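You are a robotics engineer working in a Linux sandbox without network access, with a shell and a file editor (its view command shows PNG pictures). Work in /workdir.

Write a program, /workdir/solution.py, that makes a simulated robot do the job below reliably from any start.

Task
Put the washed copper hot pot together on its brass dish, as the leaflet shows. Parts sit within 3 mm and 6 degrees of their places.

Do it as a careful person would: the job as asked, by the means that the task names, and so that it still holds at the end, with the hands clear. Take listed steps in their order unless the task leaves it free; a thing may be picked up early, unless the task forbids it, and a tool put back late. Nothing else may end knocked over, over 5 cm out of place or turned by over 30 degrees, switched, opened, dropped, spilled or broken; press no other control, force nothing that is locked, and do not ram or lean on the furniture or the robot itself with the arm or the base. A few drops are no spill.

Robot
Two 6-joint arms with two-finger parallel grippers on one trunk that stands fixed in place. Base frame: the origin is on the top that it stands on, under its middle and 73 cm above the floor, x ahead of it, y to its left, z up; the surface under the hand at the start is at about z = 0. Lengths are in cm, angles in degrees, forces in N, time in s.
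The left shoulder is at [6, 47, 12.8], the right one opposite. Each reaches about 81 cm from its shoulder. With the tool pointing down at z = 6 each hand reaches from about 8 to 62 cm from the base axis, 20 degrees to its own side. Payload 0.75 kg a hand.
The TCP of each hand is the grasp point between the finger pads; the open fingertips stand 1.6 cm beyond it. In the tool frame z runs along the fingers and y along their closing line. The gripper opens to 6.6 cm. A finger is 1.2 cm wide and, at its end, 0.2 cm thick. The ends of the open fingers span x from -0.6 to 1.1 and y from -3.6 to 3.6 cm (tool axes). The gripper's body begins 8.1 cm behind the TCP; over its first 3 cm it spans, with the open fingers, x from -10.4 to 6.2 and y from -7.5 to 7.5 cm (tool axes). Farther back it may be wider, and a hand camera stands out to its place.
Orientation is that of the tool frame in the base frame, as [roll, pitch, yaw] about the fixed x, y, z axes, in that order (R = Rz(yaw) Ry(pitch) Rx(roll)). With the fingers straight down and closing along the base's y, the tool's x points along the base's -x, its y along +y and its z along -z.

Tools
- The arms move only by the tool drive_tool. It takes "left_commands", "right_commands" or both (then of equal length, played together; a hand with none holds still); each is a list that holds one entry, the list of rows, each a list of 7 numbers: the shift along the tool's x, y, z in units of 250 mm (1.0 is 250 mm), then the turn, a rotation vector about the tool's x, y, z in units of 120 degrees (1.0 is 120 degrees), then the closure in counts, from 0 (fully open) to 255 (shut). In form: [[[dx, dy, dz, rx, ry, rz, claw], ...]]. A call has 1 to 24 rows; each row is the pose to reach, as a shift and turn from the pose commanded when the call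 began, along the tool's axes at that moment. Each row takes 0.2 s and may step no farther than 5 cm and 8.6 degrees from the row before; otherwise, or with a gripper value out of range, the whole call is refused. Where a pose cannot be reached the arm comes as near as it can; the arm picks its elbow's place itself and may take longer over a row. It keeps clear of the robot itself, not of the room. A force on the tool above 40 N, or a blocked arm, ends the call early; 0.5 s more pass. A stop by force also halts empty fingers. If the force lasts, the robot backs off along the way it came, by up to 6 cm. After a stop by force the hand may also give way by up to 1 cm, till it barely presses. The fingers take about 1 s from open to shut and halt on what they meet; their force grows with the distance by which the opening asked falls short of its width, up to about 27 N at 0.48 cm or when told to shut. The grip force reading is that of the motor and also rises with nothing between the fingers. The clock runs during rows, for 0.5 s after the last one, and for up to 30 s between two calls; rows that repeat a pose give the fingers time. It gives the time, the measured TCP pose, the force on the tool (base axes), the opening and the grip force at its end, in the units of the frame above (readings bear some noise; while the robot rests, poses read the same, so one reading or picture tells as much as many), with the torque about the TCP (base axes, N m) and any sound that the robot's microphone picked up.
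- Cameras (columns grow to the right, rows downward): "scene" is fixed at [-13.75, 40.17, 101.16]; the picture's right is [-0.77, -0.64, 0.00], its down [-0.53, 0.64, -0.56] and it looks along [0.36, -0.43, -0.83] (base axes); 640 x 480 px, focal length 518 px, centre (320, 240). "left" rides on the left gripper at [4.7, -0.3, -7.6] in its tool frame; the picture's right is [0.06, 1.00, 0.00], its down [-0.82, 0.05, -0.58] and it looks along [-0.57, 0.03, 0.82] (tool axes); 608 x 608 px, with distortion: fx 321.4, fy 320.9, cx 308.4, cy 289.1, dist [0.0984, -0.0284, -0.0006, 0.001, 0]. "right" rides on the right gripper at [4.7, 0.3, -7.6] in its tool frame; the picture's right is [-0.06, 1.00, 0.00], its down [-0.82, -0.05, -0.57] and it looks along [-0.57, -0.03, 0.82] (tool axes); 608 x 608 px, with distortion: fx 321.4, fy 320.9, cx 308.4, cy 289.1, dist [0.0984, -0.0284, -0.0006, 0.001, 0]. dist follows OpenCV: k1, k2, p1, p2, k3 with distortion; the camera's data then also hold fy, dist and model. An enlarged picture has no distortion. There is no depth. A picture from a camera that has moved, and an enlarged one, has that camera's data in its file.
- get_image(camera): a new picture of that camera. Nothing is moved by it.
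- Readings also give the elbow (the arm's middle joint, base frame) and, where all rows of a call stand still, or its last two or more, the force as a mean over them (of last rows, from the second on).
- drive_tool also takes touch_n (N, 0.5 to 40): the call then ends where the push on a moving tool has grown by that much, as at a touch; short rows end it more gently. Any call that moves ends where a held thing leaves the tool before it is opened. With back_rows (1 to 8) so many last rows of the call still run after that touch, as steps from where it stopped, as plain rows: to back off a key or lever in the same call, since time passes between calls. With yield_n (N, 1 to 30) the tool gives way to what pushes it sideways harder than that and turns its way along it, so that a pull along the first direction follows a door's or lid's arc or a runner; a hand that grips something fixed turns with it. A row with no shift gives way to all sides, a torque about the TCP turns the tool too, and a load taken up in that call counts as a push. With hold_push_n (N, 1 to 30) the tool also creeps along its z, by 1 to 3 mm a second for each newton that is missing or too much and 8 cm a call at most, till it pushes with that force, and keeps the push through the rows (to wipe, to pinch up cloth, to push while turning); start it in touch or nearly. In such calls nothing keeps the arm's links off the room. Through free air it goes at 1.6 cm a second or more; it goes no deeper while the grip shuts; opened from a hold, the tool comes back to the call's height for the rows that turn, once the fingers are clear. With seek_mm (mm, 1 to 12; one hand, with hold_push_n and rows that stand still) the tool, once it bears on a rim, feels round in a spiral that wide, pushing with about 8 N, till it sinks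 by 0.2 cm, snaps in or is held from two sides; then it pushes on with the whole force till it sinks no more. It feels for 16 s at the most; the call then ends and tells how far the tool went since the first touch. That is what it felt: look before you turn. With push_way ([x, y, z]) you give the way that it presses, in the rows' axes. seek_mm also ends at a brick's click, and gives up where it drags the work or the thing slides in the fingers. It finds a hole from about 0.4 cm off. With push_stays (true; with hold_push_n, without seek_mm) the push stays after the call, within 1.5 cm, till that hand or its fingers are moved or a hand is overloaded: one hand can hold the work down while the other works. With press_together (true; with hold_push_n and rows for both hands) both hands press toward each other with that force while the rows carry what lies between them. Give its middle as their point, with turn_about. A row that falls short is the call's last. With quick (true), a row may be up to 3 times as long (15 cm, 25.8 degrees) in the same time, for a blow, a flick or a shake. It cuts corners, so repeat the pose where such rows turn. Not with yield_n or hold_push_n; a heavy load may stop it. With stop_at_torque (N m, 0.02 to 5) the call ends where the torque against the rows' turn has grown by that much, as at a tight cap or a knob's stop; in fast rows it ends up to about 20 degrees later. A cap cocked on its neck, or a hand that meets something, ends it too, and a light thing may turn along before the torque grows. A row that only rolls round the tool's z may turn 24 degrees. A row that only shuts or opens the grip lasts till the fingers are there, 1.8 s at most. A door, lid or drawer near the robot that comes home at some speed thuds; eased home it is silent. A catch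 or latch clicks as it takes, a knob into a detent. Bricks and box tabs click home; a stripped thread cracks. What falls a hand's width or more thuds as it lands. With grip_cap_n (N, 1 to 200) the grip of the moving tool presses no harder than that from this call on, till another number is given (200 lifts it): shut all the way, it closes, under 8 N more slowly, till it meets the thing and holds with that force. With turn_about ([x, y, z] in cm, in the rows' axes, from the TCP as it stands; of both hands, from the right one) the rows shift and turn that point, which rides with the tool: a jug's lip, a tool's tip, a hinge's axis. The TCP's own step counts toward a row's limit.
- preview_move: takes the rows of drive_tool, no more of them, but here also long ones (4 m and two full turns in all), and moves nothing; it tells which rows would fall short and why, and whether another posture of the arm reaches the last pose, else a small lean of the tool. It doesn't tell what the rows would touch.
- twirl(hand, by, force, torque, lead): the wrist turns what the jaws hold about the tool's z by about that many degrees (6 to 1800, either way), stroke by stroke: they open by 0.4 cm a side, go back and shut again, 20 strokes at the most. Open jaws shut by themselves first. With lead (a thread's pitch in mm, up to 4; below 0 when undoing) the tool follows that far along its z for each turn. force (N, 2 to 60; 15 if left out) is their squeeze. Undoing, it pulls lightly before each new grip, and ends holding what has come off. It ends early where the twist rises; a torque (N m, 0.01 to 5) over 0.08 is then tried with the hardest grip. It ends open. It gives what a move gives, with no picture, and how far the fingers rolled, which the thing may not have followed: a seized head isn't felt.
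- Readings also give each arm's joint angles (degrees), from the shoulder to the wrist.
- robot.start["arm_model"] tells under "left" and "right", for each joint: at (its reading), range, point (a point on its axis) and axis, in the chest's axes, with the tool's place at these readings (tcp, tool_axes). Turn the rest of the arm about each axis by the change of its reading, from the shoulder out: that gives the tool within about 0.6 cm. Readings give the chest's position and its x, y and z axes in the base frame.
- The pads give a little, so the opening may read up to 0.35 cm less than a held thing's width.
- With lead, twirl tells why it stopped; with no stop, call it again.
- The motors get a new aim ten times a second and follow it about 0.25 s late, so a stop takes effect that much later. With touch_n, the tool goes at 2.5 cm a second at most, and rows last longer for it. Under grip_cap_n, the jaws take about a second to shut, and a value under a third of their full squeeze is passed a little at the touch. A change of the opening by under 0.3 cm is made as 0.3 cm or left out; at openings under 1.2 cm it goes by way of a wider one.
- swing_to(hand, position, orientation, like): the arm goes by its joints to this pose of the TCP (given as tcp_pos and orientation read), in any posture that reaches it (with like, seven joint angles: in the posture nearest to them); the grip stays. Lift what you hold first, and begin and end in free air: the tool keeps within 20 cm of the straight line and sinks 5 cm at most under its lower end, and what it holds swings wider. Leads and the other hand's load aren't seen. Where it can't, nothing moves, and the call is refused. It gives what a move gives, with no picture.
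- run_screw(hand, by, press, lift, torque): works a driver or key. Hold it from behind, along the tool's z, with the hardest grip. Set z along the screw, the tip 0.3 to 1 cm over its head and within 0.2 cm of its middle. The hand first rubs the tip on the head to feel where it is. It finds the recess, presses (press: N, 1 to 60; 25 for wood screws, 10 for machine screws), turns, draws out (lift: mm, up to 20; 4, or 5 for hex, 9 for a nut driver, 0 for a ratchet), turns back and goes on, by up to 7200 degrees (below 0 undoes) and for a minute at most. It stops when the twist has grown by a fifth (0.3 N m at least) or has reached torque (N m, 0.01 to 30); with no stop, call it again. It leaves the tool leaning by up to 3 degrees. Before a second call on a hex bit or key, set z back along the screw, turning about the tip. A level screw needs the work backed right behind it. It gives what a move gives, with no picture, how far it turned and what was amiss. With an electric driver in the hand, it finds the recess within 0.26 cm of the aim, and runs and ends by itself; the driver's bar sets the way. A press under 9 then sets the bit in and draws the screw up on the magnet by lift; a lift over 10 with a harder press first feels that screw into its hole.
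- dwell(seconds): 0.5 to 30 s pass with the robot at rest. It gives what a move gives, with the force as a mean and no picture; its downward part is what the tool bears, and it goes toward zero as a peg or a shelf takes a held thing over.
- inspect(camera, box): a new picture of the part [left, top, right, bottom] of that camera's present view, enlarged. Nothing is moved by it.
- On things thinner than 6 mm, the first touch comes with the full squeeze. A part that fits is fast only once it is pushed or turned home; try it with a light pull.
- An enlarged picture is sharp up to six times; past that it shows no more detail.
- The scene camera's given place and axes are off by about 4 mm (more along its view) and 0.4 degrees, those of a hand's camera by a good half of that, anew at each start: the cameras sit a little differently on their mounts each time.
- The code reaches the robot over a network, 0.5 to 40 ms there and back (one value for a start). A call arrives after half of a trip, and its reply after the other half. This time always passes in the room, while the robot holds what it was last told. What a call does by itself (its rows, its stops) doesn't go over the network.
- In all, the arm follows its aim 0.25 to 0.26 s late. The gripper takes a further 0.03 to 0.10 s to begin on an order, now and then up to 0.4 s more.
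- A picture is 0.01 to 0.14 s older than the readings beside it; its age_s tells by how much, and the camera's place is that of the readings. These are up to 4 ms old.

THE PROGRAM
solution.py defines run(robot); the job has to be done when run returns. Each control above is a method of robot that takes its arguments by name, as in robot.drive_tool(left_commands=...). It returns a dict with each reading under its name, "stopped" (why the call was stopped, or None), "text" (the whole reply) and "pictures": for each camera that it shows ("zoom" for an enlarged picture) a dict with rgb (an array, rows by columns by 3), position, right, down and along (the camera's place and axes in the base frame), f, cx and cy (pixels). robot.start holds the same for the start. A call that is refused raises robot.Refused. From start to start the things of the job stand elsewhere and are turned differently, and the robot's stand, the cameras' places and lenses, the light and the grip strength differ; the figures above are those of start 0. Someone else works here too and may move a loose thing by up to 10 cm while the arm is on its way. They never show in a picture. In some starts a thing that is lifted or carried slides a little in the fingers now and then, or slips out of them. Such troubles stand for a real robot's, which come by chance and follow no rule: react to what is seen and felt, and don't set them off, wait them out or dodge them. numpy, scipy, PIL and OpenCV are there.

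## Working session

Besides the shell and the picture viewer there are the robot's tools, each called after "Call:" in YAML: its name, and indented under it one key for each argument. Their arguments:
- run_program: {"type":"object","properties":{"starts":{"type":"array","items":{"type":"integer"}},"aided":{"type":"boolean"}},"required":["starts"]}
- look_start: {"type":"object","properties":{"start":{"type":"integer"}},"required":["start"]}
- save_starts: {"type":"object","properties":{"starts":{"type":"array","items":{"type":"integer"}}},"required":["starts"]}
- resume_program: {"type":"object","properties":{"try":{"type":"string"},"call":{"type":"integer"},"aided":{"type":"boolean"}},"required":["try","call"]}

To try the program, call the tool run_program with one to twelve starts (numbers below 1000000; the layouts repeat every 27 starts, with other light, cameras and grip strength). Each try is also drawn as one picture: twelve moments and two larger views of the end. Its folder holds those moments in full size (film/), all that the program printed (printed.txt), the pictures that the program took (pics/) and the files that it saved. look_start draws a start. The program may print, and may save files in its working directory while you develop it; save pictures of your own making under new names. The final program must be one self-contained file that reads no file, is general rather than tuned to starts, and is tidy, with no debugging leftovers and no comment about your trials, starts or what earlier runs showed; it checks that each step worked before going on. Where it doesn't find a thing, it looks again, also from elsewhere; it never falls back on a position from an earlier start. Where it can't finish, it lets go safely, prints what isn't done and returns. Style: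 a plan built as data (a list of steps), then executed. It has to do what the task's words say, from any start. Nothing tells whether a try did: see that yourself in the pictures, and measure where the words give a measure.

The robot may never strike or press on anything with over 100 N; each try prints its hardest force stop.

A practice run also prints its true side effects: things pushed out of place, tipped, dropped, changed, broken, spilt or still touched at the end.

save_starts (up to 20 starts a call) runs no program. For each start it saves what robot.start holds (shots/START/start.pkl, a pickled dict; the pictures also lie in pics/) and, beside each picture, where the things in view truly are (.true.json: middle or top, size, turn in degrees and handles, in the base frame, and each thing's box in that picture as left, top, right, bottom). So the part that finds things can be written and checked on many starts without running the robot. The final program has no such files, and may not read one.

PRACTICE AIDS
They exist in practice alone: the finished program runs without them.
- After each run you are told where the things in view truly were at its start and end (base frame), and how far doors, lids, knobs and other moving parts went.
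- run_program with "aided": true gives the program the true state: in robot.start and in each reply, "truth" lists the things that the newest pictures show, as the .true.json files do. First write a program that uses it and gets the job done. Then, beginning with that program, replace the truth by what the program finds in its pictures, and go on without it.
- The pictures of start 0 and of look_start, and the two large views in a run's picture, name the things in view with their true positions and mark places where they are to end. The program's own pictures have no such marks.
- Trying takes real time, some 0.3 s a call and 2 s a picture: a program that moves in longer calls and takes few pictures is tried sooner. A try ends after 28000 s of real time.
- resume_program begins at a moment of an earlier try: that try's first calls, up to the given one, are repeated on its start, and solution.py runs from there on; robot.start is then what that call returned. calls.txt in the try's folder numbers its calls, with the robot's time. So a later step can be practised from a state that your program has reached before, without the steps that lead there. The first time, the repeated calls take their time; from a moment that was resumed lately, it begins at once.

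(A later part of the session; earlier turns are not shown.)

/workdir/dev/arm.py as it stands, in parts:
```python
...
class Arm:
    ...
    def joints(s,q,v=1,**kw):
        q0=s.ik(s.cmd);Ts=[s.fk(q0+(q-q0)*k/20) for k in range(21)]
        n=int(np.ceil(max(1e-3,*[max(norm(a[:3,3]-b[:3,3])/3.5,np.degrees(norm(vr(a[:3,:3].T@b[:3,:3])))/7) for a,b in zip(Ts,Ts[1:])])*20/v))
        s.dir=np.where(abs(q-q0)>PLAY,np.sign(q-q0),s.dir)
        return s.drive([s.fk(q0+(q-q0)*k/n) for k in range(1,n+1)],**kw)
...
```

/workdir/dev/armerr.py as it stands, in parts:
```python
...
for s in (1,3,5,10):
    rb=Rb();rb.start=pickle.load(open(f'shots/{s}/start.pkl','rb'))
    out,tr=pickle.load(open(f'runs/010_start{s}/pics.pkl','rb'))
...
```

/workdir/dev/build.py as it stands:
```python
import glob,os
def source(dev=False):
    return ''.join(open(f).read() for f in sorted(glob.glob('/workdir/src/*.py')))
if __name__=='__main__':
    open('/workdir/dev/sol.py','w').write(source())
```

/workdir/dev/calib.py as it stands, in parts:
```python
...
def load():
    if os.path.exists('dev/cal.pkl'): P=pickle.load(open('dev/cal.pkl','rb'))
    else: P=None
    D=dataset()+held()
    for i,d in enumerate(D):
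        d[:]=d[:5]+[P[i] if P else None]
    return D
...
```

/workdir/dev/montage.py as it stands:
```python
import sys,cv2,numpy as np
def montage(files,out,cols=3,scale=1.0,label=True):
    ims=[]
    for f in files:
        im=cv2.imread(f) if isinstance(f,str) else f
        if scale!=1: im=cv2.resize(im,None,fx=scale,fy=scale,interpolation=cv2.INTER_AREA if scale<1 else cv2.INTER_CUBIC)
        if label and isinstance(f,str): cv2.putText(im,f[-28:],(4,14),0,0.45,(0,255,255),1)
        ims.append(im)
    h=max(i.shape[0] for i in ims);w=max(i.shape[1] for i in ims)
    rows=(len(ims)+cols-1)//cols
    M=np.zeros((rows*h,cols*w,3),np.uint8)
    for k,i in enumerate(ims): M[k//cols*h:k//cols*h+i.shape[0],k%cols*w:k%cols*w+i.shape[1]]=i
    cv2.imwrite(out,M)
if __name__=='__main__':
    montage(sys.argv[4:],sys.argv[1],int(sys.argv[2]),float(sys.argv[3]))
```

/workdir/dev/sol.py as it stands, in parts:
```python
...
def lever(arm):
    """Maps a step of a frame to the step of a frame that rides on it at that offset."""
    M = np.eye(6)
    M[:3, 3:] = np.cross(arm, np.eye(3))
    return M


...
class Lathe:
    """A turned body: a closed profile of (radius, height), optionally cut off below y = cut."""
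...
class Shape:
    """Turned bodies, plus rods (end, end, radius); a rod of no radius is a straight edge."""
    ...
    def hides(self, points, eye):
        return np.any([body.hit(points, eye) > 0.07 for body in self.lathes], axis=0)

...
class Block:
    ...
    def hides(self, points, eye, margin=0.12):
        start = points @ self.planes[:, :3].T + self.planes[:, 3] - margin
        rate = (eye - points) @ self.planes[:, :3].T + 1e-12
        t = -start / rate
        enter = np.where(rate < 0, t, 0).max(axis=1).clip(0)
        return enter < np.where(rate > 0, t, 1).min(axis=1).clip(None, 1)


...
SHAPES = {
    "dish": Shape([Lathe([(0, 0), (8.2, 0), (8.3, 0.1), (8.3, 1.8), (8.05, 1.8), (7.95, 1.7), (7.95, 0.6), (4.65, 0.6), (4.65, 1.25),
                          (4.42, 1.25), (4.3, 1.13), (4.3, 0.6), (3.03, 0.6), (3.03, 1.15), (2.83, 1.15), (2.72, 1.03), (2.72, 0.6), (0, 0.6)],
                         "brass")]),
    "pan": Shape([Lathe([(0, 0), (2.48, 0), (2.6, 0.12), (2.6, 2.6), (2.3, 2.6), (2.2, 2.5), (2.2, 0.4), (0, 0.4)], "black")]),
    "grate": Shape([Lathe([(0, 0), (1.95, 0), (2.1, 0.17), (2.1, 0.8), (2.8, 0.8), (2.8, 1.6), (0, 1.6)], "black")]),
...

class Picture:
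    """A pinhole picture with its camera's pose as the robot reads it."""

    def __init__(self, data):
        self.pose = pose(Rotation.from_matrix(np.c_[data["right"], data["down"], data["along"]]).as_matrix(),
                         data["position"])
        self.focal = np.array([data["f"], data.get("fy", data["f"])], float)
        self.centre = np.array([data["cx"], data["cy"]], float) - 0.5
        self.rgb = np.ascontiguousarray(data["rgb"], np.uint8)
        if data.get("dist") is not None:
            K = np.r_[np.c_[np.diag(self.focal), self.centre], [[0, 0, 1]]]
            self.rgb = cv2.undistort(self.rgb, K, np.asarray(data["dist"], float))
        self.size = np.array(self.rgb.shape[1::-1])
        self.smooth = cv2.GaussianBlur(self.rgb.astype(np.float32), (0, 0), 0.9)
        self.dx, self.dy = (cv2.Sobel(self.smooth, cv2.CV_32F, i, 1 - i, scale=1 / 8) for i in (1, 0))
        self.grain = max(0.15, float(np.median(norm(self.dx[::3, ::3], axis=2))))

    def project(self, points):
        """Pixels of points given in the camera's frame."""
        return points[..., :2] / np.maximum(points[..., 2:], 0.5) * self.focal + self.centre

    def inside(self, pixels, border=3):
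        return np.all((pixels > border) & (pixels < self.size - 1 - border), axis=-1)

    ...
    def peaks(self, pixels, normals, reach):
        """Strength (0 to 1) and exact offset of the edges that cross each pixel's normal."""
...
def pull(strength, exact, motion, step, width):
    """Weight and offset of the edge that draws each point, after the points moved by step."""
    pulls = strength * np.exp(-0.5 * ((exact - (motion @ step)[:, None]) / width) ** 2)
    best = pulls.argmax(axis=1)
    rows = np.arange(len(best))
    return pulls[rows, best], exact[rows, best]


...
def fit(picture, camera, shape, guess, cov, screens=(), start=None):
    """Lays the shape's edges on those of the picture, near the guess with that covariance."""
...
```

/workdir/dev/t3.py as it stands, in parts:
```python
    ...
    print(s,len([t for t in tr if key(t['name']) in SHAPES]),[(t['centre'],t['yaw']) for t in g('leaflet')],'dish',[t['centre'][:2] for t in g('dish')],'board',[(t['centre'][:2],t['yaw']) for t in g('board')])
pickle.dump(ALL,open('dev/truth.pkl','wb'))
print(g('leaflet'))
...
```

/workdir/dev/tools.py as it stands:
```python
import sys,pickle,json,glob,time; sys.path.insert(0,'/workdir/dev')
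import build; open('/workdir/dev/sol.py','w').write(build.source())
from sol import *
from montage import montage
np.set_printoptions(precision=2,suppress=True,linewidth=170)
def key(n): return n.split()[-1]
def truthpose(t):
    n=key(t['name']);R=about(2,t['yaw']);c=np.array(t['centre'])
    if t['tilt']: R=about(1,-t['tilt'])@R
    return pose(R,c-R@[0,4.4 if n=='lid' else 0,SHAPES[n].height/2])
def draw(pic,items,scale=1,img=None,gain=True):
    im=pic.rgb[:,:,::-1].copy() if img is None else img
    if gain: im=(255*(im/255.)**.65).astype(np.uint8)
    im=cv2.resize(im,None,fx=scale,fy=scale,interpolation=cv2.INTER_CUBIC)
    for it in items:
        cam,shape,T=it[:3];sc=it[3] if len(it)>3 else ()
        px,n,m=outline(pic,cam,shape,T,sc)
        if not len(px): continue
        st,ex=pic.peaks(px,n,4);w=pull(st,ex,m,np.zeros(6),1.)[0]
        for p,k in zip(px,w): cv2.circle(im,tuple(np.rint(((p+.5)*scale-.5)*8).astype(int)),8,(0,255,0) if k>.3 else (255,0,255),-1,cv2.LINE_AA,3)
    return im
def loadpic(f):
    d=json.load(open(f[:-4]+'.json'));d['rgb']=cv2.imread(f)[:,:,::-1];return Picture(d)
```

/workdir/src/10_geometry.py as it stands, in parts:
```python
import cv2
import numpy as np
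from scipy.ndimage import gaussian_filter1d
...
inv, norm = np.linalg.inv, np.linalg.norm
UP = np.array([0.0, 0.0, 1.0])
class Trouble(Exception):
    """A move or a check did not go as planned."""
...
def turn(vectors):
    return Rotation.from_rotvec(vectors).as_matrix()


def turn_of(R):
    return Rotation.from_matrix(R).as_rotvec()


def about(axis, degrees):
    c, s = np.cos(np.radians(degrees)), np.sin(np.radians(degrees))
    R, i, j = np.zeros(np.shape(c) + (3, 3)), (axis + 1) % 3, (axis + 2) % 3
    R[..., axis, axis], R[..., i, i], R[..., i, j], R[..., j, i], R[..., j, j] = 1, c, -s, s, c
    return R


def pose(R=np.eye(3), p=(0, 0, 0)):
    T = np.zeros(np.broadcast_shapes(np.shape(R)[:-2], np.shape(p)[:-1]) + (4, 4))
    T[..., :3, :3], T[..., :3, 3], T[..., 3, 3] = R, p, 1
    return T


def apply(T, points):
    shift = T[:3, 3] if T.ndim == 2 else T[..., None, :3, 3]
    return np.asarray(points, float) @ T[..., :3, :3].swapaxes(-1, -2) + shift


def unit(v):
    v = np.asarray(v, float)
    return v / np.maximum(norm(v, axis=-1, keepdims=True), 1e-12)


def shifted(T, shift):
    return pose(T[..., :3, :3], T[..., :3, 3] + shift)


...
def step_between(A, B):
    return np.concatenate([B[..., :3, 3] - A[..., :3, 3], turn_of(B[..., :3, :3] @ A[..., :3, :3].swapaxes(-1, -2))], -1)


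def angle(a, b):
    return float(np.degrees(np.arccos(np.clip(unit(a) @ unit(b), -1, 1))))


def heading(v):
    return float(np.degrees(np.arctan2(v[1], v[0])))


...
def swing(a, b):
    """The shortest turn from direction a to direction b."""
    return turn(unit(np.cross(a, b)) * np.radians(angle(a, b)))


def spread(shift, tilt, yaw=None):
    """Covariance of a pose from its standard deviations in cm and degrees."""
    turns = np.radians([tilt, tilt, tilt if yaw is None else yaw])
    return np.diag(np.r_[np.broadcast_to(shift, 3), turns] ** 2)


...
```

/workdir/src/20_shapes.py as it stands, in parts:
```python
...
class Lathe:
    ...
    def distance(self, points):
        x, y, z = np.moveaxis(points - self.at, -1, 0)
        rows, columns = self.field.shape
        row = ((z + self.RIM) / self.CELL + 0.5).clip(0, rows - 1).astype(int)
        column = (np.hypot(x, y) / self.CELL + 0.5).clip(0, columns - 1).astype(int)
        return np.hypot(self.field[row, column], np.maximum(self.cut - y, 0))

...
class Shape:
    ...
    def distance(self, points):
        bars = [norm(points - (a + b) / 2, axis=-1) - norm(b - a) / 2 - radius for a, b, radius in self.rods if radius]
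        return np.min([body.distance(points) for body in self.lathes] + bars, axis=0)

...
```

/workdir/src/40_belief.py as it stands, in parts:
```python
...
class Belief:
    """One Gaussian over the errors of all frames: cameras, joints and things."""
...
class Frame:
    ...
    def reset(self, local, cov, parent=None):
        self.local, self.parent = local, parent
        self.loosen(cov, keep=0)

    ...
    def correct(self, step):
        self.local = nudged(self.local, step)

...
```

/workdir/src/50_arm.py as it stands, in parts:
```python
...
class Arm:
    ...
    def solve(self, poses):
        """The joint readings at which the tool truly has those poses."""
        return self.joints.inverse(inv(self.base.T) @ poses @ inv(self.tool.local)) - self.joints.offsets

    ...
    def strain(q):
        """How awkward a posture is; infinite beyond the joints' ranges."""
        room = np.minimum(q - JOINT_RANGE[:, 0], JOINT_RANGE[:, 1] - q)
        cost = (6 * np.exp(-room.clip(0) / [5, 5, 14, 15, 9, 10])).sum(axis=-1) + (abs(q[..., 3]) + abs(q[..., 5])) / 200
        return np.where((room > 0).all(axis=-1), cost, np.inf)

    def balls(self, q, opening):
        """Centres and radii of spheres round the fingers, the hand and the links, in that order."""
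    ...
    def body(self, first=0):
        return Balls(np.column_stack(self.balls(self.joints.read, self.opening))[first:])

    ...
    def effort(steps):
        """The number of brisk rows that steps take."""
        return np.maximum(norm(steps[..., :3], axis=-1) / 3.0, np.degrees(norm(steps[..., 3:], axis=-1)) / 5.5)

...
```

```bash
cd /workdir; export OMP_NUM_THREADS=1
python3 - <<'E'
s=open('src/10_geometry.py').read()
s=s.replace("import cv2\n","from itertools import product\nfrom typing import NamedTuple\n\nimport cv2\n",1)
open('src/10_geometry.py','w').write(s)
s=open('src/25_parts.py').read()
s+='''

class Grip(NamedTuple):
    """How a part is pinched, in its own frame."""
    low: float      # height of the fingertips over the part's foot
    deep: float     # how far the fingertips go past the pinch
    width: float    # the opening on the part
    room: float     # the opening before and after
    at: tuple = (0, 0)
    wall: float = 0.0


GRIPS = {
    "pan": Grip(1.1, 0.8, 5.0, 6.6),
    "grate": Grip(0.45, 0.8, 5.49, 6.6),
    "pedestal": Grip(3.9, 1.1, 0.4, 2.0, wall=3.9),
    "pot": Grip(7.4, 1.4, 4.55, 6.6),
    "lid": Grip(1.4, 0.8, 1.7, 3.4, at=(0, 5.0)),
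    "pipe": Grip(4.0, 1.4, 4.4, 6.6),
    "damper": Grip(1.6, 0.8, 1.68, 3.4),
}


class Step(NamedTuple):
    """A part goes on another: how high it sits there, and the stops on its way in as (sideways, up)."""
    part: str
    on: str
    rise: float
    stops: tuple
    yaw: float = None


PLAN = [
    Step("pan", "dish", 0.6, ((0, 3.2), (0, 1.0))),
    Step("grate", "pan", 1.8, ((0, 3.2), (0, 1.25))),
    Step("pedestal", "dish", 0.6, ((0, 5.6), (0, 1.1))),
    Step("pot", "pedestal", 5.21, ((0, 3.2), (0, 1.25))),
    Step("lid 1", "pot", 5.12, ((2.5, 3.2), (0.1, 1.25)), yaw=0),
    Step("lid 2", "pot", 5.12, ((2.5, 3.2), (0.1, 1.25)), yaw=180),
    Step("pipe", "pot", 7.65, ((0, 4.6), (0, 2.75))),
    Step("damper", "pipe", 5.8, ((0, 3.0), (0, 1.25))),
]
'''
open('src/25_parts.py','w').write(s)
s=open('src/30_vision.py').read()
a=s.index('class Picture:');b=s.index('        self.size = ')
s=s[:a]+'''def camera_pose(data):
    return pose(Rotation.from_matrix(np.c_[data["right"], data["down"], data["along"]]).as_matrix(), data["position"])


class Picture:
    """A pinhole picture with its camera's pose as the robot reads it."""

    def __init__(self, data):
        self.pose = camera_pose(data)
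        self.focal = np.array([data["f"], data.get("fy", data["f"])], float)
        self.centre = np.array([data["cx"], data["cy"]], float) - 0.5
        self.rgb = np.ascontiguousarray(data["rgb"], np.uint8)
        if data.get("dist") is not None:
            K, cropped = (np.r_[np.c_[np.diag(self.focal * k), self.centre], [[0, 0, 1]]] for k in (1, 1.1))
            self.rgb = cv2.undistort(self.rgb, K, np.asarray(data["dist"], float), None, cropped)
            self.focal *= 1.1
'''+s[b:]
open('src/30_vision.py','w').write(s)
E
cat > src/60_world.py <<'E'


# ---------------------------------------------------------------- planning

BOARD = 0.8
LEANS = np.array([-20, -10, 0, 10, 20, 30, 40, 50, 65, 80])
YAWS = np.arange(0, 360, 15)
RELAY_COST = 14.0
FIXTURES = [(Shape([Lathe([(0, 0), (wide, 0), (wide, foot), (thin, foot), (thin, high), (0, high)])]), pose(p=(x, y, 0)))
            for x, y, wide, foot, thin, high in ((-3, 0, 6.5, 7, 3.5, 60), (4, 47, 11, 2.5, 6, 9), (4, -47, 11, 2.5, 6, 9))]


class Thing(Frame):
    def __init__(self, belief, name):
        super().__init__(belief, np.eye(4), spread(1, 1))
        self.name, self.kind, self.known = name, name.split()[0], False
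        self.shape, self.grip = SHAPES[self.kind], GRIPS.get(self.kind)
        if self.grip:
            grip, sides = self.grip, (1, -1) if self.grip.wall else (0,)
            self.leans, side = np.array(list(product(LEANS, sides)), float).T
            sine, cosine = np.sin(np.radians(self.leans)), np.cos(np.radians(self.leans))
            pinch = np.c_[0 * side, grip.wall * side, grip.low + 0.6 * abs(sine) + grip.deep * cosine]
            tools = pose(about(1, -self.leans) @ DOWN, pinch) @ pose(p=(0, 0, grip.deep - 1.6))
            self.grasps = pose(about(2, YAWS), (*grip.at, 0)) @ tools[:, None]

    @property
    def middle(self):
        return apply(self.T, self.shape.middle)

    def spun(self, yaw):
        """A turn of the thing about the point where it is gripped."""
        pivot = pose(p=(*self.grip.at, 0))
        return pivot @ pose(about(2, yaw)) @ inv(pivot)


def clearance(points, obstacles):
    """Distance from the table, from the leaflet that leans behind the work, and from the obstacles."""
    room = np.minimum(points[..., 2], 0.94 * (54.5 + 0.35 * points[..., 2] - points[..., 0]))
    for shape, T in obstacles + FIXTURES:
        room = np.minimum(room, shape.distance(apply(inv(T), points)))
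    return room


def by_yaw(table):
    """A table of grasp costs, for each yaw that the thing might have."""
    return np.array([np.roll(table, -k, axis=-1) for k in range(len(YAWS))])


def cheapest(table):
    return np.unravel_index(table.argmin(), table.shape)


class Planner:
    """Chooses arms, grasps, viewpoints and routes that keep clear of everything known."""

    def __init__(self, arms, things):
        self.arms, self.things = arms, things

    def obstacles(self, *skip):
        return [(thing.shape, thing.T) for thing in self.things.values() if thing.known and thing not in skip]

    def other(self, arm):
        return self.arms[arm is self.arms[0]]

    def grasp_costs(self, thing, T, hover, obstacles=None):
        """The cost of holding the thing at T, and at a hover from there, by arm, lean and yaw of the grasp."""
        obstacles = self.obstacles(thing) if obstacles is None else obstacles
        fingers, tables = 2 * len(FINGER_BALLS), []
        for arm in self.arms:
            cost = (np.where(thing.leans > 0, thing.leans / 28, thing.leans / 12) ** 2)[:, None] + 0 * YAWS
            for shift in hover, np.zeros(3):
                q = arm.solve(shifted(T @ thing.grasps, shift))
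                cost = cost + arm.strain(q) / 2
            usable = np.isfinite(cost)
            if usable.any():
                centres, radii = arm.balls(q[usable], thing.grip.room)
                room = clearance(centres, obstacles)
                room[:, fingers:] = np.minimum(room[:, fingers:], thing.shape.distance(apply(inv(T), centres[:, fingers:]))) - 0.8
                room -= radii
                cost[usable] += np.where(room.min(axis=1) > 0.1, (1.5 * np.exp(-room.clip(0) / 0.6)).sum(axis=1), np.inf)
            tables.append(cost)
        return np.array(tables)

    def source_costs(self, thing, T=None):
        return self.grasp_costs(thing, thing.T if T is None else T, 6 * UP)

    def seat_costs(self, thing, step, seat, obstacles=None):
        aside, up = step.stops[0]
        return self.grasp_costs(thing, seat, seat[:3, :3] @ [0, aside, up + 1], obstacles)

    @staticmethod
    def transfer_cost(source, target):
        return min((source + target).min(), source.min() + target.min() + 1.5 * RELAY_COST)

    def lid_costs(self, pot):
        """For each yaw of the pot at that pose, how hard the lids are to put on."""
        steps = [step for step in PLAN if step.yaw is not None]
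        lids = [self.things[step.part] for step in steps]
        sources, costs = [self.source_costs(lid) for lid in lids], []
        for T in pot @ pose(about(2, YAWS)):
            target = self.seat_costs(lids[0], steps[0], T @ pose(p=steps[0].rise * UP), [(SHAPES["pot"], T)])
            costs.append([self.transfer_cost(source, target) for source in sources])
        costs = np.minimum(costs, 200)
        return (costs + np.roll(costs[:, ::-1], len(YAWS) // 2, axis=0)).min(axis=1)

    def free_spots(self, thing):
        """Poses on the board where the thing has room in any yaw."""
        pivot = np.array([*thing.grip.at, 0])
        reach = norm((thing.shape.skin - pivot)[:, :2], axis=1).max()
        spots = np.array(list(product(np.arange(20 + thing.shape.radius * 0.6, 48, 4), np.arange(-32, 33, 4), [BOARD])))
        columns = spots[:, None] + np.outer([1, 3, 6, 10], UP)
        room = np.min([shape.distance(apply(inv(T), columns)) for shape, T in self.obstacles(thing)], axis=(0, 2))
        return [pose(p=spot - pivot) for spot in spots[room > min(reach + 2.0, room.max() - 0.5)]]

    def leg(self, thing, step, seat):
        """Arm, grasp and the thing's pose at the end of its next move, and whether that is its seat.

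        Where no grasp suits both ends, or there is no seat, the thing is set down on a free spot."""
        source, best, onward = self.source_costs(thing), (np.inf, None), None
        if seat is not None:
            extra = np.zeros(len(YAWS)) if step.yaw is None else np.where(YAWS, np.inf, 0)
            if thing.kind == "pot":
                extra = self.lid_costs(seat)
            targets = by_yaw(self.seat_costs(thing, step, seat)) + (extra - extra.min())[:, None, None, None]
            k, a, *grasp = index = cheapest(source + targets)
            best = (source + targets)[index], (self.arms[a], thing.grasps[tuple(grasp)], seat @ thing.spun(YAWS[k]), True)
            onward = targets.min(axis=0)
        if onward is None or best[0] > source.min() + onward.min() + RELAY_COST:
            for spot in self.free_spots(thing):
                between = by_yaw(self.source_costs(thing, spot))
                total = source + between + RELAY_COST + 0.03 * norm(spot[:3, 3] - thing.T[:3, 3])
                total += (between + (0 if onward is None else onward)).min(axis=(1, 2, 3), keepdims=True)
                k, a, *grasp = index = cheapest(total)
                if total[index] < best[0]:
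                    best = total[index], (self.arms[a], thing.grasps[tuple(grasp)], spot @ thing.spun(YAWS[k]), False)
        if not np.isfinite(best[0]):
            raise Trouble(f"no arm can move the {thing.name} from where it lies")
        return best[1]

    def vantages(self, arm, target, distance, elevation, screens, baseline=None):
        """Tool poses from which the arm's camera looks at the target past its own fingers, the best first."""
        home = heading(arm.shoulder[:3, 3] - target)
        azimuth, slope, away = np.array(list(product(home + np.arange(-105, 106, 15), elevation + np.arange(-10, 31, 10),
                                                     distance * np.array([0.85, 1, 1.2, 1.45, 1.8])))).T
        back = (about(2, azimuth) @ about(1, -slope))[..., 0]
        right = unit(np.cross(back, UP))
        cameras = pose(np.stack([right, np.cross(right, back), -back], -1) @ about(0, -22), target + away[:, None] * back)
        tools = cameras @ inv(arm.camera.local)
        q = arm.solve(tools)
        cost = arm.strain(q) + 4 * away / distance + ((slope - elevation) / 15) ** 2
        if baseline is not None:
            cost += 3 * (back @ baseline) ** 2
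        usable = np.flatnonzero(np.isfinite(cost))
        centres, radii = arm.balls(q[usable], OPEN)
        room = clearance(centres, self.obstacles(arm.held) + [(self.other(arm).body(), np.eye(4))]) - radii
        usable = usable[room.min(axis=1) > 4.5]
        usable = usable[np.argsort(cost[usable])[:60]]
        marks = target + np.vstack([np.zeros(3), 2 * np.eye(3), -2 * np.eye(3)[:2]])
        for i in usable:
            hidden = [shape.hides(apply(inv(T), marks), apply(inv(T), cameras[i, :3, 3])) for shape, T in screens]
            cost[i] += 12 * np.any(hidden, axis=0).mean() if hidden else 0
        return tools[usable[np.argsort(cost[usable])]]

    def route(self, arm, goal):
        """Tool poses to the goal, round the shoulder. A held thing goes upright and as low as is clear."""
        held, shoulder = arm.held, arm.shoulder[:3, 3]
        upright = DOWN
        if held:
            axis = held.local[:3, 2]
            upright = about(1, np.degrees(np.arctan2(-axis[0], -axis[2]))) @ DOWN

        def polar(T):
            azimuth = heading(T[:3, 3] - shoulder)
            M = about(2, -azimuth) @ T[:3, :3] @ upright.T
            tilt = swing(UP, M[:, 2])
            return np.array([norm((T[:3, 3] - shoulder)[:2]), azimuth, T[2, 3], heading((tilt.T @ M)[:, 0]), *turn_of(tilt)[:2]])

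        def poses(stops):
            radius, azimuth, height, spin = stops.T[:4]
            R = about(2, azimuth)
            return pose(R @ turn(np.c_[stops[:, 4:], 0 * spin]) @ about(2, spin) @ upright,
                        R[..., 0] * radius[:, None] + np.c_[np.tile(shoulder[:2], (len(spin), 1)), height])

        def between(stops, places):
            return np.array([np.interp(places, np.arange(len(stops)), column) for column in stops.T]).T

        def bends(end, height, pull):
            inner = end - [pull, 0, 0, 0, 0, 0]
            return [end, inner + [0, 0, max(height - end[2], 0), 0, 0, 0], inner + [0, 0, height - end[2], 0, 0, 0]]

        def cost(stops):
            T = poses(stops)
            rows = arm.effort(step_between(T[:-1], T[1:]))
            return (rows * (1 + (0.25 * (stops[1:, 2] + stops[:-1, 2] - 2 * lowest).clip(0) / 2 if held else 0))).sum()

        first, last = polar(arm.tool.T), polar(goal)
        lowest = BOARD + 2.8 - (apply(held.local, held.shape.skin) @ upright[2]).min() if held else 17.0
        options = [np.array(bends(first, height, a) + bends(last, height, b)[::-1])
                   for height, a, b in product(lowest + np.array([0, 2, 4, 7, 10, 14, 18, 23]), *[(0, 6, 13, 22, -8)] * 2)]
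        if not held or norm(goal[:3, 3] - arm.tool.T[:3, 3]) < 15:
            options.append(np.array([first, last]))
        options.sort(key=cost)
        obstacles, partner = self.obstacles(held), self.other(arm).body()
        for margin, stops in product((2.6, 1.5), options):
            places = np.linspace(0, len(stops) - 1, 16 * len(stops))
            T = poses(between(stops, places))
            gone = np.r_[0, np.cumsum(arm.effort(step_between(T[:-1], T[1:])) + 1e-6)]
            pace = 0.65 if held else 1.0
            share = np.linspace(0, 1, int(gone[-1] / pace * 1.3) + 3)
            along = gone[-1] * (share - 0.1 * np.sin(2 * np.pi * share) / np.pi)
            T = poses(between(stops, np.interp(along, gone, places)))
            q = arm.solve(T)
            excess = np.maximum(JOINT_RANGE[:, 0] - q, q - JOINT_RANGE[:, 1])
            if (excess > np.maximum(excess[0], excess[-1]).clip(0) + 3).any() or abs(np.diff(q, axis=0)).max() > 25:
                continue
            centres, radii = arm.balls(q, arm.opening)
            if held:
                centres = np.concatenate([centres, apply(T @ held.local, held.shape.skin)], axis=1)
                radii = np.r_[radii, np.zeros(len(held.shape.skin))]
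            room = (np.minimum(clearance(centres, obstacles), partner.distance(centres) - 1.5) - radii).min(axis=1)
            need = np.minimum(margin, np.minimum(room[0] + 0.5 * along, room[-1] + 0.5 * (gone[-1] - along)) - 0.3)
            if (room >= need).all():
                return T[1:]
        raise Trouble(f"no clear way for the {arm.side} arm")
E
cat > dev/plantest.py <<'E'
from tools import *
import sol
ALL=pickle.load(open('dev/truth.pkl','rb'))
class Rb: pass
def put(arm,T):
    q=arm.solve(T);arm.joints.read=q;arm.joints.correct(0)
def park(arm): return pose(DOWN,arm.shoulder[:3,3]*[1,1,0]+[22,0,25])
for s in map(int,sys.argv[1].split(',')) if len(sys.argv)>1 else range(27):
    rb=Rb();rb.start=pickle.load(open(f'shots/{s}/start.pkl','rb'));B=Belief();arms=[Arm(rb,B,h) for h in('left','right')]
    things={n:Thing(B,n) for n in ['dish']+[p.part for p in PLAN]};k=0
    for t in ALL[s]:
        n=key(t['name'])
        if n=='lid': k+=1;n=f'lid {k}'
        if n in things: things[n].local=truthpose(t);things[n].known=True
    P=Planner(arms,things);out=[];t0=time.time()
    for a in arms: put(a,park(a))
    for step in PLAN:
        th=things[step.part]
        if not th.known: continue
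        seat=things[step.on].T@pose(about(2,step.yaw or 0),step.rise*UP)
        if step.part=='lid 1':
            l=[things['lid 1'],things['lid 2']];src=[P.source_costs(x) for x in l];tg=[P.seat_costs(th,step,seat@pose(about(2,y))) for y in(0,180)]
            c=np.array([[P.transfer_cost(a,b) for b in tg] for a in src])
            if c[0,1]+c[1,0]<c[0,0]+c[1,1]: l[0].local,l[1].local=l[1].local,l[0].local
        txt=step.part[:4]+':'
        try:
            for it in range(3):
                arm,G,T,final=P.leg(th,step,seat);lean=angle(G[:3,2],-UP)*np.sign((G[:3,2]@G[:3,0]*0+G[2,0])*-1 or 1)
                q1=arm.solve(th.T@G);q2=arm.solve(T@G)
                txt+=f"{arm.side[0].upper()}{lean:.0f}"+('' if final else '>')
                arm.opening=th.grip.room
                r=P.route(arm,shifted(th.T@G,6*UP));put(arm,shifted(th.T@G,3*UP));th.reset(inv(G),spread(1,1),arm.tool);arm.held=th;arm.opening=th.grip.width
                hov=T@pose(p=(0,*step.stops[0]))@G if final else shifted(T@G,3*UP)
                r=P.route(arm,hov);put(arm,hov);txt+=f"(n{len(r)} b{min(q1[2],arm.joints.read[2]):.0f})"
                if final:
                    o=P.other(arm);o.opening=6.6;tg=apply(T,[0,0,1.]);v=P.vantages(o,tg,24,28,[(arm.body(20),np.eye(4))]+P.obstacles(th,*[x for x in things.values() if norm((x.T-T)[:2,3])<1]),unit(arm.camera.T[:3,3]-tg))
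                    P.route(o,v[0]);e=(v[0]@o.camera.local)[:3,3]-tg;txt+=f"v{norm(e):.0f}/{90-angle(e,UP):.0f}"
                arm.held=None;th.reset(T,spread(1,1));put(arm,shifted(T@G,4*UP));P.route(arm,park(arm));put(arm,park(arm))
                if final: break
        except Trouble as e:
            txt+=' !!'+str(e);th.reset(seat,spread(1,1))
            for a in arms: a.held=None;put(a,park(a))
        out.append(txt)
    print(s,f'{time.time()-t0:.0f}s',' '.join(out),flush=True)
E
timeout 550 python3 dev/plantest.py 0,1,2,3,4,5,6,7
```

```text
Traceback (most recent call last):
  File "/workdir/dev/plantest.py", line 14, in <module>
    if n in things: things[n].local=truthpose(t);things[n].known=True
                                    ~~~~~~~~~^^^
  File "/workdir/dev/tools.py", line 10, in truthpose
    return pose(R,c-R@[0,4.4 if n=='lid' else 0,SHAPES[n].height/2])
                                                ^^^^^^^^^^^^^^^^
AttributeError: 'Shape' object has no attribute 'height'
```

```bash
cd /workdir; export OMP_NUM_THREADS=1
sed -i "s/SHAPES\[n\].height\/2/dict(dish=1.8,pan=2.6,grate=1.6,pedestal=6,pot=10,lid=3,pipe=6.6,damper=3.2)[n]\/2/" dev/tools.py
timeout 550 python3 dev/plantest.py 0,1,2,3,4,5,6,7
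```

```text
0 6s pan:R10(n22 b77)v29/28 grat:R0(n21 b64)v29/28 pede:R10(n21 b51)v29/28 pot:R10(n33 b61)v24/18 lid :L40(n43 b46)v20/38 lid :R40(n48 b39)v20/28 pipe:R10(n27 b49)v24/28 damp:R20(n99 b59)v24/28
1 8s pan:R10(n13 b58)v24/28 grat:R10(n18 b57)v24/28 pede:L20(n17 b55)v29/38 pot:R10(n24 b38)v29/28 lid :L20 !!no clear way for the left arm lid :L20(n78 b34)v20/38 pipe:R20(n63 b42)v24/28 damp:R20(n72 b37)v24/28
2 8s pan:L20(n44 b44)v29/38 grat:R20(n34 b54)v24/28 pede:L20(n20 b41)v24/38 pot:R20(n28 b35)v29/28 lid :L30(n57 b37)v29/28 lid :L40(n40 b38)v20/28 pipe:R30(n49 b40)v24/28 damp:R30(n77 b36)v24/28
3 7s pan:L10(n47 b58)v24/28 grat:R10(n50 b67)v24/28 pede:L10(n20 b54)v24/28 pot:R10(n25 b52)v29/28 lid :L20(n44 b45)v20/38 lid :L20(n70 b38)v24/28 pipe:R10(n27 b37)v24/18 damp:R20(n50 b50)v24/28
4 6s pan:L0(n17 b65)v29/28 grat:R20(n28 b44)v24/28 pede:L10(n20 b72)v24/28 pot:R30(n30 b43)v24/18 lid :L0(n47 b50)v24/28 lid :L0(n55 b44)v20/28 pipe:L20(n33 b54)v20/18 damp:R40(n64 b45)v20/28
5 6s pan:L10(n21 b79)v24/28 grat:R20(n61 b33)v24/28 pede:L0(n19 b64)v24/28 pot:R30(n25 b32)v29/28 lid :L0(n91 b55)v20/28 lid :L0(n54 b46)v29/28 pipe:R40(n46 b39)v20/28 damp:L20(n36 b45)v24/28
6 7s pan:R10(n45 b73)v24/28 grat:R0(n20 b99)v24/28 pede:R10(n18 b59)v29/28 pot:R0(n25 b85)v29/28 lid :L10>(n24 b68)R0(n34 b62)v24/28 lid :R30(n44 b44)v20/28 pipe:R0(n35 b75)v29/28 damp:R10(n104 b80)v24/28
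7 7s pan:L10(n46 b65)v29/38 grat:R30(n44 b42)v24/28 pede:L10(n17 b61)v35/28 pot:R40(n27 b41)v29/28 lid :L0(n48 b63)v20/28 lid :L20(n54 b31)v20/18 pipe:L20(n37 b49)v24/28 damp:L20(n60 b45)v24/28
```

```bash
cd /workdir; export OMP_NUM_THREADS=1
timeout 550 python3 dev/plantest.py 8,9,10,11,12,13,14,15,16,17,18,19,20,21,22,23,24,25,26 | sed 's/v[0-9]*\/[0-9]*//g'
```

```text
8 5s pan:R10(n40 b48) grat:R0(n18 b85) pede:R10(n19 b69) pot:R0(n48 b71) lid :L40(n64 b39) lid :L0>(n21 b72)R10(n37 b62) pipe:R0(n27 b60) damp:R10(n47 b66)
9 7s pan:L10(n45 b73) grat:L10(n50 b72) pede:L10(n18 b70) pot:R30(n23 b43) lid :L0(n97 b43) lid :L0(n77 b41) pipe:L20(n27 b44) damp:R40(n79 b45)
10 6s pan:L0(n16 b67) grat:L10(n20 b58) pede:L10(n22 b73) pot:R30(n34 b40) lid :L0(n59 b44) lid :L0(n29 b54) pipe:R40(n65 b45) damp:R40(n83 b43)
11 6s pan:L0(n18 b64) grat:R10(n15 b54) pede:L10(n21 b70) pot:R20(n29 b52) lid :L0(n50 b49) lid :L0(n52 b42) pipe:R20(n51 b38) damp:R20(n74 b32)
12 5s pan:L10(n17 b72) grat:R30(n36 b36) pede:L10(n18 b67) pot:R40(n40 b35) lid :L20(n65 b43) lid :L0(n49 b69) pipe:L40(n34 b52) damp:L20(n40 b53)
13 6s pan:R20(n23 b49) grat:R10(n21 b75) pede:L20(n20 b38) pot:R10(n27 b60) lid :L40(n57 b44) lid :L30(n57 b38) pipe:R10(n67 b48) damp:R20(n52 b58)
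14 8s pan:R20(n18 b58) grat:R10(n19 b41) pede:L20(n21 b31) pot:R20(n32 b39) lid :L40(n63 b40) lid :L40(n39 b32) pipe:R30(n56 b43) damp:R30(n73 b40)
15 9s pan:R20(n18 b49) grat:R0(n18 b74) pede:L20(n20 b41) pot:R0(n35 b60) lid :L30 !!no clear way for the left arm lid :L30(n73 b33) pipe:R0(n46 b47) damp:R20(n75 b68)
16 7s pan:R20(n28 b50) grat:R0(n17 b63) pede:R20(n19 b52) pot:R10(n24 b60) lid :L50(n55 b34) lid :L40(n39 b29) pipe:R10(n31 b47) damp:R20(n49 b57)
17 7s pan:R20(n24 b58) grat:R10(n21 b55) pede:L20(n22 b51) pot:R20(n26 b53) lid :L30 !!no clear way for the left arm lid :L30(n70 b40) pipe:R20(n65 b39) damp:R20(n48 b34)
18 6s pan:R10(n21 b70) grat:R0(n29 b57) pede:R20(n18 b45) pot:R10(n46 b54) lid :L30(n47 b53) lid :L0>(n22 b72)R10(n37 b62) pipe:R10(n29 b41) damp:R20(n77 b52)
19 6s pan:L10(n16 b62) grat:R30(n40 b50) pede:L10(n18 b69) pot:R30(n53 b29) lid :L0(n38 b91) lid :L0(n58 b49) pipe:R40(n58 b36) damp:R40(n59 b33)
20 8s grat: !!no arm can move the grate from where it lies pede:L30(n27 b38) pot:R10(n25 b41) lid :L40 !!no clear way for the left arm lid :L40(n45 b37) pipe:R20(n55 b44) damp:R20(n70 b40)
21 5s pan:R20(n20 b60) grat:R0(n23 b80) pede:R20(n16 b54) pot:R0(n47 b66) lid :L20(n70 b55) lid :R40(n35 b35) pipe:R0(n48 b54) damp:R20(n70 b72)
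22 6s pan:R10(n16 b62) grat:R20(n22 b63) pede:L20(n17 b40) pot:R10(n26 b43) lid :L30(n34 b30) lid :L40 !!no clear way for the left arm pipe:R20(n44 b46) damp:R20(n64 b42)
23 7s pan:L20(n46 b58) grat:L10(n20 b41) pede:L20(n16 b54) pot:R30(n25 b30) lid :L20 !!no clear way for the left arm lid :L30(n41 b34) pipe:R40(n45 b36) damp:R40(n59 b33)
24 8s pan:R20(n42 b78) grat:R10(n72 b65) pede:R20(n18 b47) pot:R10(n24 b48) lid :L40(n62 b44) lid :L40(n61 b35) pipe:R20(n45 b51) damp:R20(n40 b47)
25 8s pan:R10(n46 b82) grat:R10(n22 b91) pede:R20(n17 b42) pot:R0(n27 b67) lid :L40(n70 b37) lid :L40(n54 b32) pipe:R0(n60 b56) damp:R10(n66 b63)
26 4s pan:R10(n25 b77) grat:R10(n48 b75) pede:R20(n18 b44) pot:R10(n39 b61) lid :L20(n71 b39) lid :L20>(n57 b77)R10(n31 b61) pipe:R10(n33 b48) damp:R10(n28 b44)
```

```bash
cd /workdir; export OMP_NUM_THREADS=1
python3 - <<'E'
s=open('src/25_parts.py').read()
s=s.replace("((2.5, 3.2), (0.1, 1.25))","((1.5, 6.4), (0.1, 1.3))")
s=s.replace('''

class Grip(''','''FINGER_EDGES = Shape([], [(np.multiply(a, (1, side, 1)), np.multiply(b, (1, side, 1)), 0) for side in (1, -1) for a, b in (
    ((0.6, 3.3, 1.6), (-0.6, 3.3, 1.6)), ((0.6, 3.45, 1.6), (1.35, 4.7, -1.4)), ((-0.6, 3.3, 1.6), (-1.0, 3.3, -4.0)))], 360)


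class Grip(''',1)
open('src/25_parts.py','w').write(s)
E
cat > dev/fing3.py <<'E'
from tools import *
import sol
D=[]
for s in range(27):
    st=pickle.load(open(f'shots/{s}/start.pkl','rb'))
    for h in('left','right'):
        R=Rotation.from_euler('xyz',st[h+'_orientation'],degrees=True).as_matrix();pic=Picture(st['pictures'][h]);D.append([pic,inv(pose(R,st[h+'_tcp_pos']))@pic.pose,h])
rods=np.array([((0.6, 3.3, 1.6), (-0.6, 3.3, 1.6)), ((0.6, 3.45, 1.6), (1.35, 4.7, -1.4)), ((-0.6, 3.3, 1.6), (-1.0, 3.3, -4.0))])
mk=lambda rods:Shape([],[(a*[1,s,1],b*[1,s,1],0) for s in(1,-1) for a,b in rods],360)
for it in range(5):
    sh=mk(rods);res=[[] for _ in rods];sup=[];steps=[]
    for pic,M,h in D:
        L=lever(-M[:3,3]);cov=L@spread(.2,.25)@L.T+spread(.01,.05)
        f=fit(pic,M,sh,np.eye(4),cov);sup.append(f.support);steps.append(step_between(np.eye(4),f.T))
        if f.support<.3: continue
        V=inv(M)@f.T
        for k,(a,b) in enumerate(rods):
            for s in(1,-1):
                t=np.linspace(.05,.95,12);X=(a+np.outer(t,b-a))*[1,s,1];px=pic.project(apply(V,X));n=unit(px[-1]-px[0])[::-1]*[1,-1];ok=pic.inside(px,12)
                d=np.array([[0,s,0],[1,0,0],[1,0,0]][k]);j=(pic.project(apply(V,X+.01*d))-px)@n/.01
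                st,ex=pic.peaks(px,np.tile(n,(12,1)),14);w,o=pull(st,ex,np.zeros((12,6)),np.zeros(6),8 if it<2 else 3)
                res[k]+=[(tt,oo/jj,ww) for tt,oo,jj,ww,kk in zip(t,o,j,w,ok) if kk and ww>.3]
    steps=np.array(steps)
    print(it,np.mean(sup).round(2),np.min(sup).round(2),'mean',np.mean(steps,0)*[1,1,1,57,57,57],'sd',steps.std(0)*[1,1,1,57,57,57])
    for k in range(3):
        r=np.array(res[k]);ts=np.unique(r[:,0]);m=np.array([np.median(r[r[:,0]==t,1]) for t in ts]);c=np.polyfit(ts,m,1);d=np.array([[0,1,0],[1,0,0],[1,0,0]][k])
        rods[k,0]+=c[1]*d;rods[k,1]+=(c[0]+c[1])*d
        if it==4: print(m)
print(rods)
montage([draw(p,[(M,sh,fit(p,M,sh,np.eye(4),cov).T)]) for p,M,h in D[:8]],'dev/m1.png',4,.7)
E
timeout 500 python3 dev/fing3.py
```

```text
0 0.37 0.28 mean [ 0.14 -0.01  0.02  0.    0.18 -0.  ] sd [0.2  0.18 0.23 0.05 0.04 0.07]
1 0.84 0.74 mean [ 0.14 -0.01  0.01  0.02  0.18 -0.  ] sd [0.21 0.18 0.26 0.23 0.11 0.12]
2 0.86 0.79 mean [ 0.14 -0.01  0.01  0.02  0.11 -0.  ] sd [0.2  0.18 0.26 0.25 0.11 0.12]
3 0.86 0.78 mean [ 0.14 -0.01  0.02  0.02  0.07 -0.  ] sd [0.2  0.18 0.26 0.25 0.11 0.12]
4 0.86 0.78 mean [ 0.14 -0.01  0.02  0.02  0.05 -0.  ] sd [0.2  0.18 0.26 0.25 0.11 0.12]
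[ 0.01  0.01  0.01  0.   -0.   -0.01 -0.01 -0.02 -0.02 -0.01  0.01  0.04]
[-0.  0.  0.  0.  0.  0.  0. -0. -0. -0. -0. -0.]
[ 0.  0.  0.  0.  0.  0.  0. -0. -0. -0. -0.  0.]
[[[ 0.6   3.29  1.6 ]
  [-0.6   3.34  1.6 ]]

 [[ 0.66  3.45  1.6 ]
  [ 1.29  4.7  -1.4 ]]

 [[-0.33  3.3   1.6 ]
  [-1.26  3.3  -4.  ]]]
```

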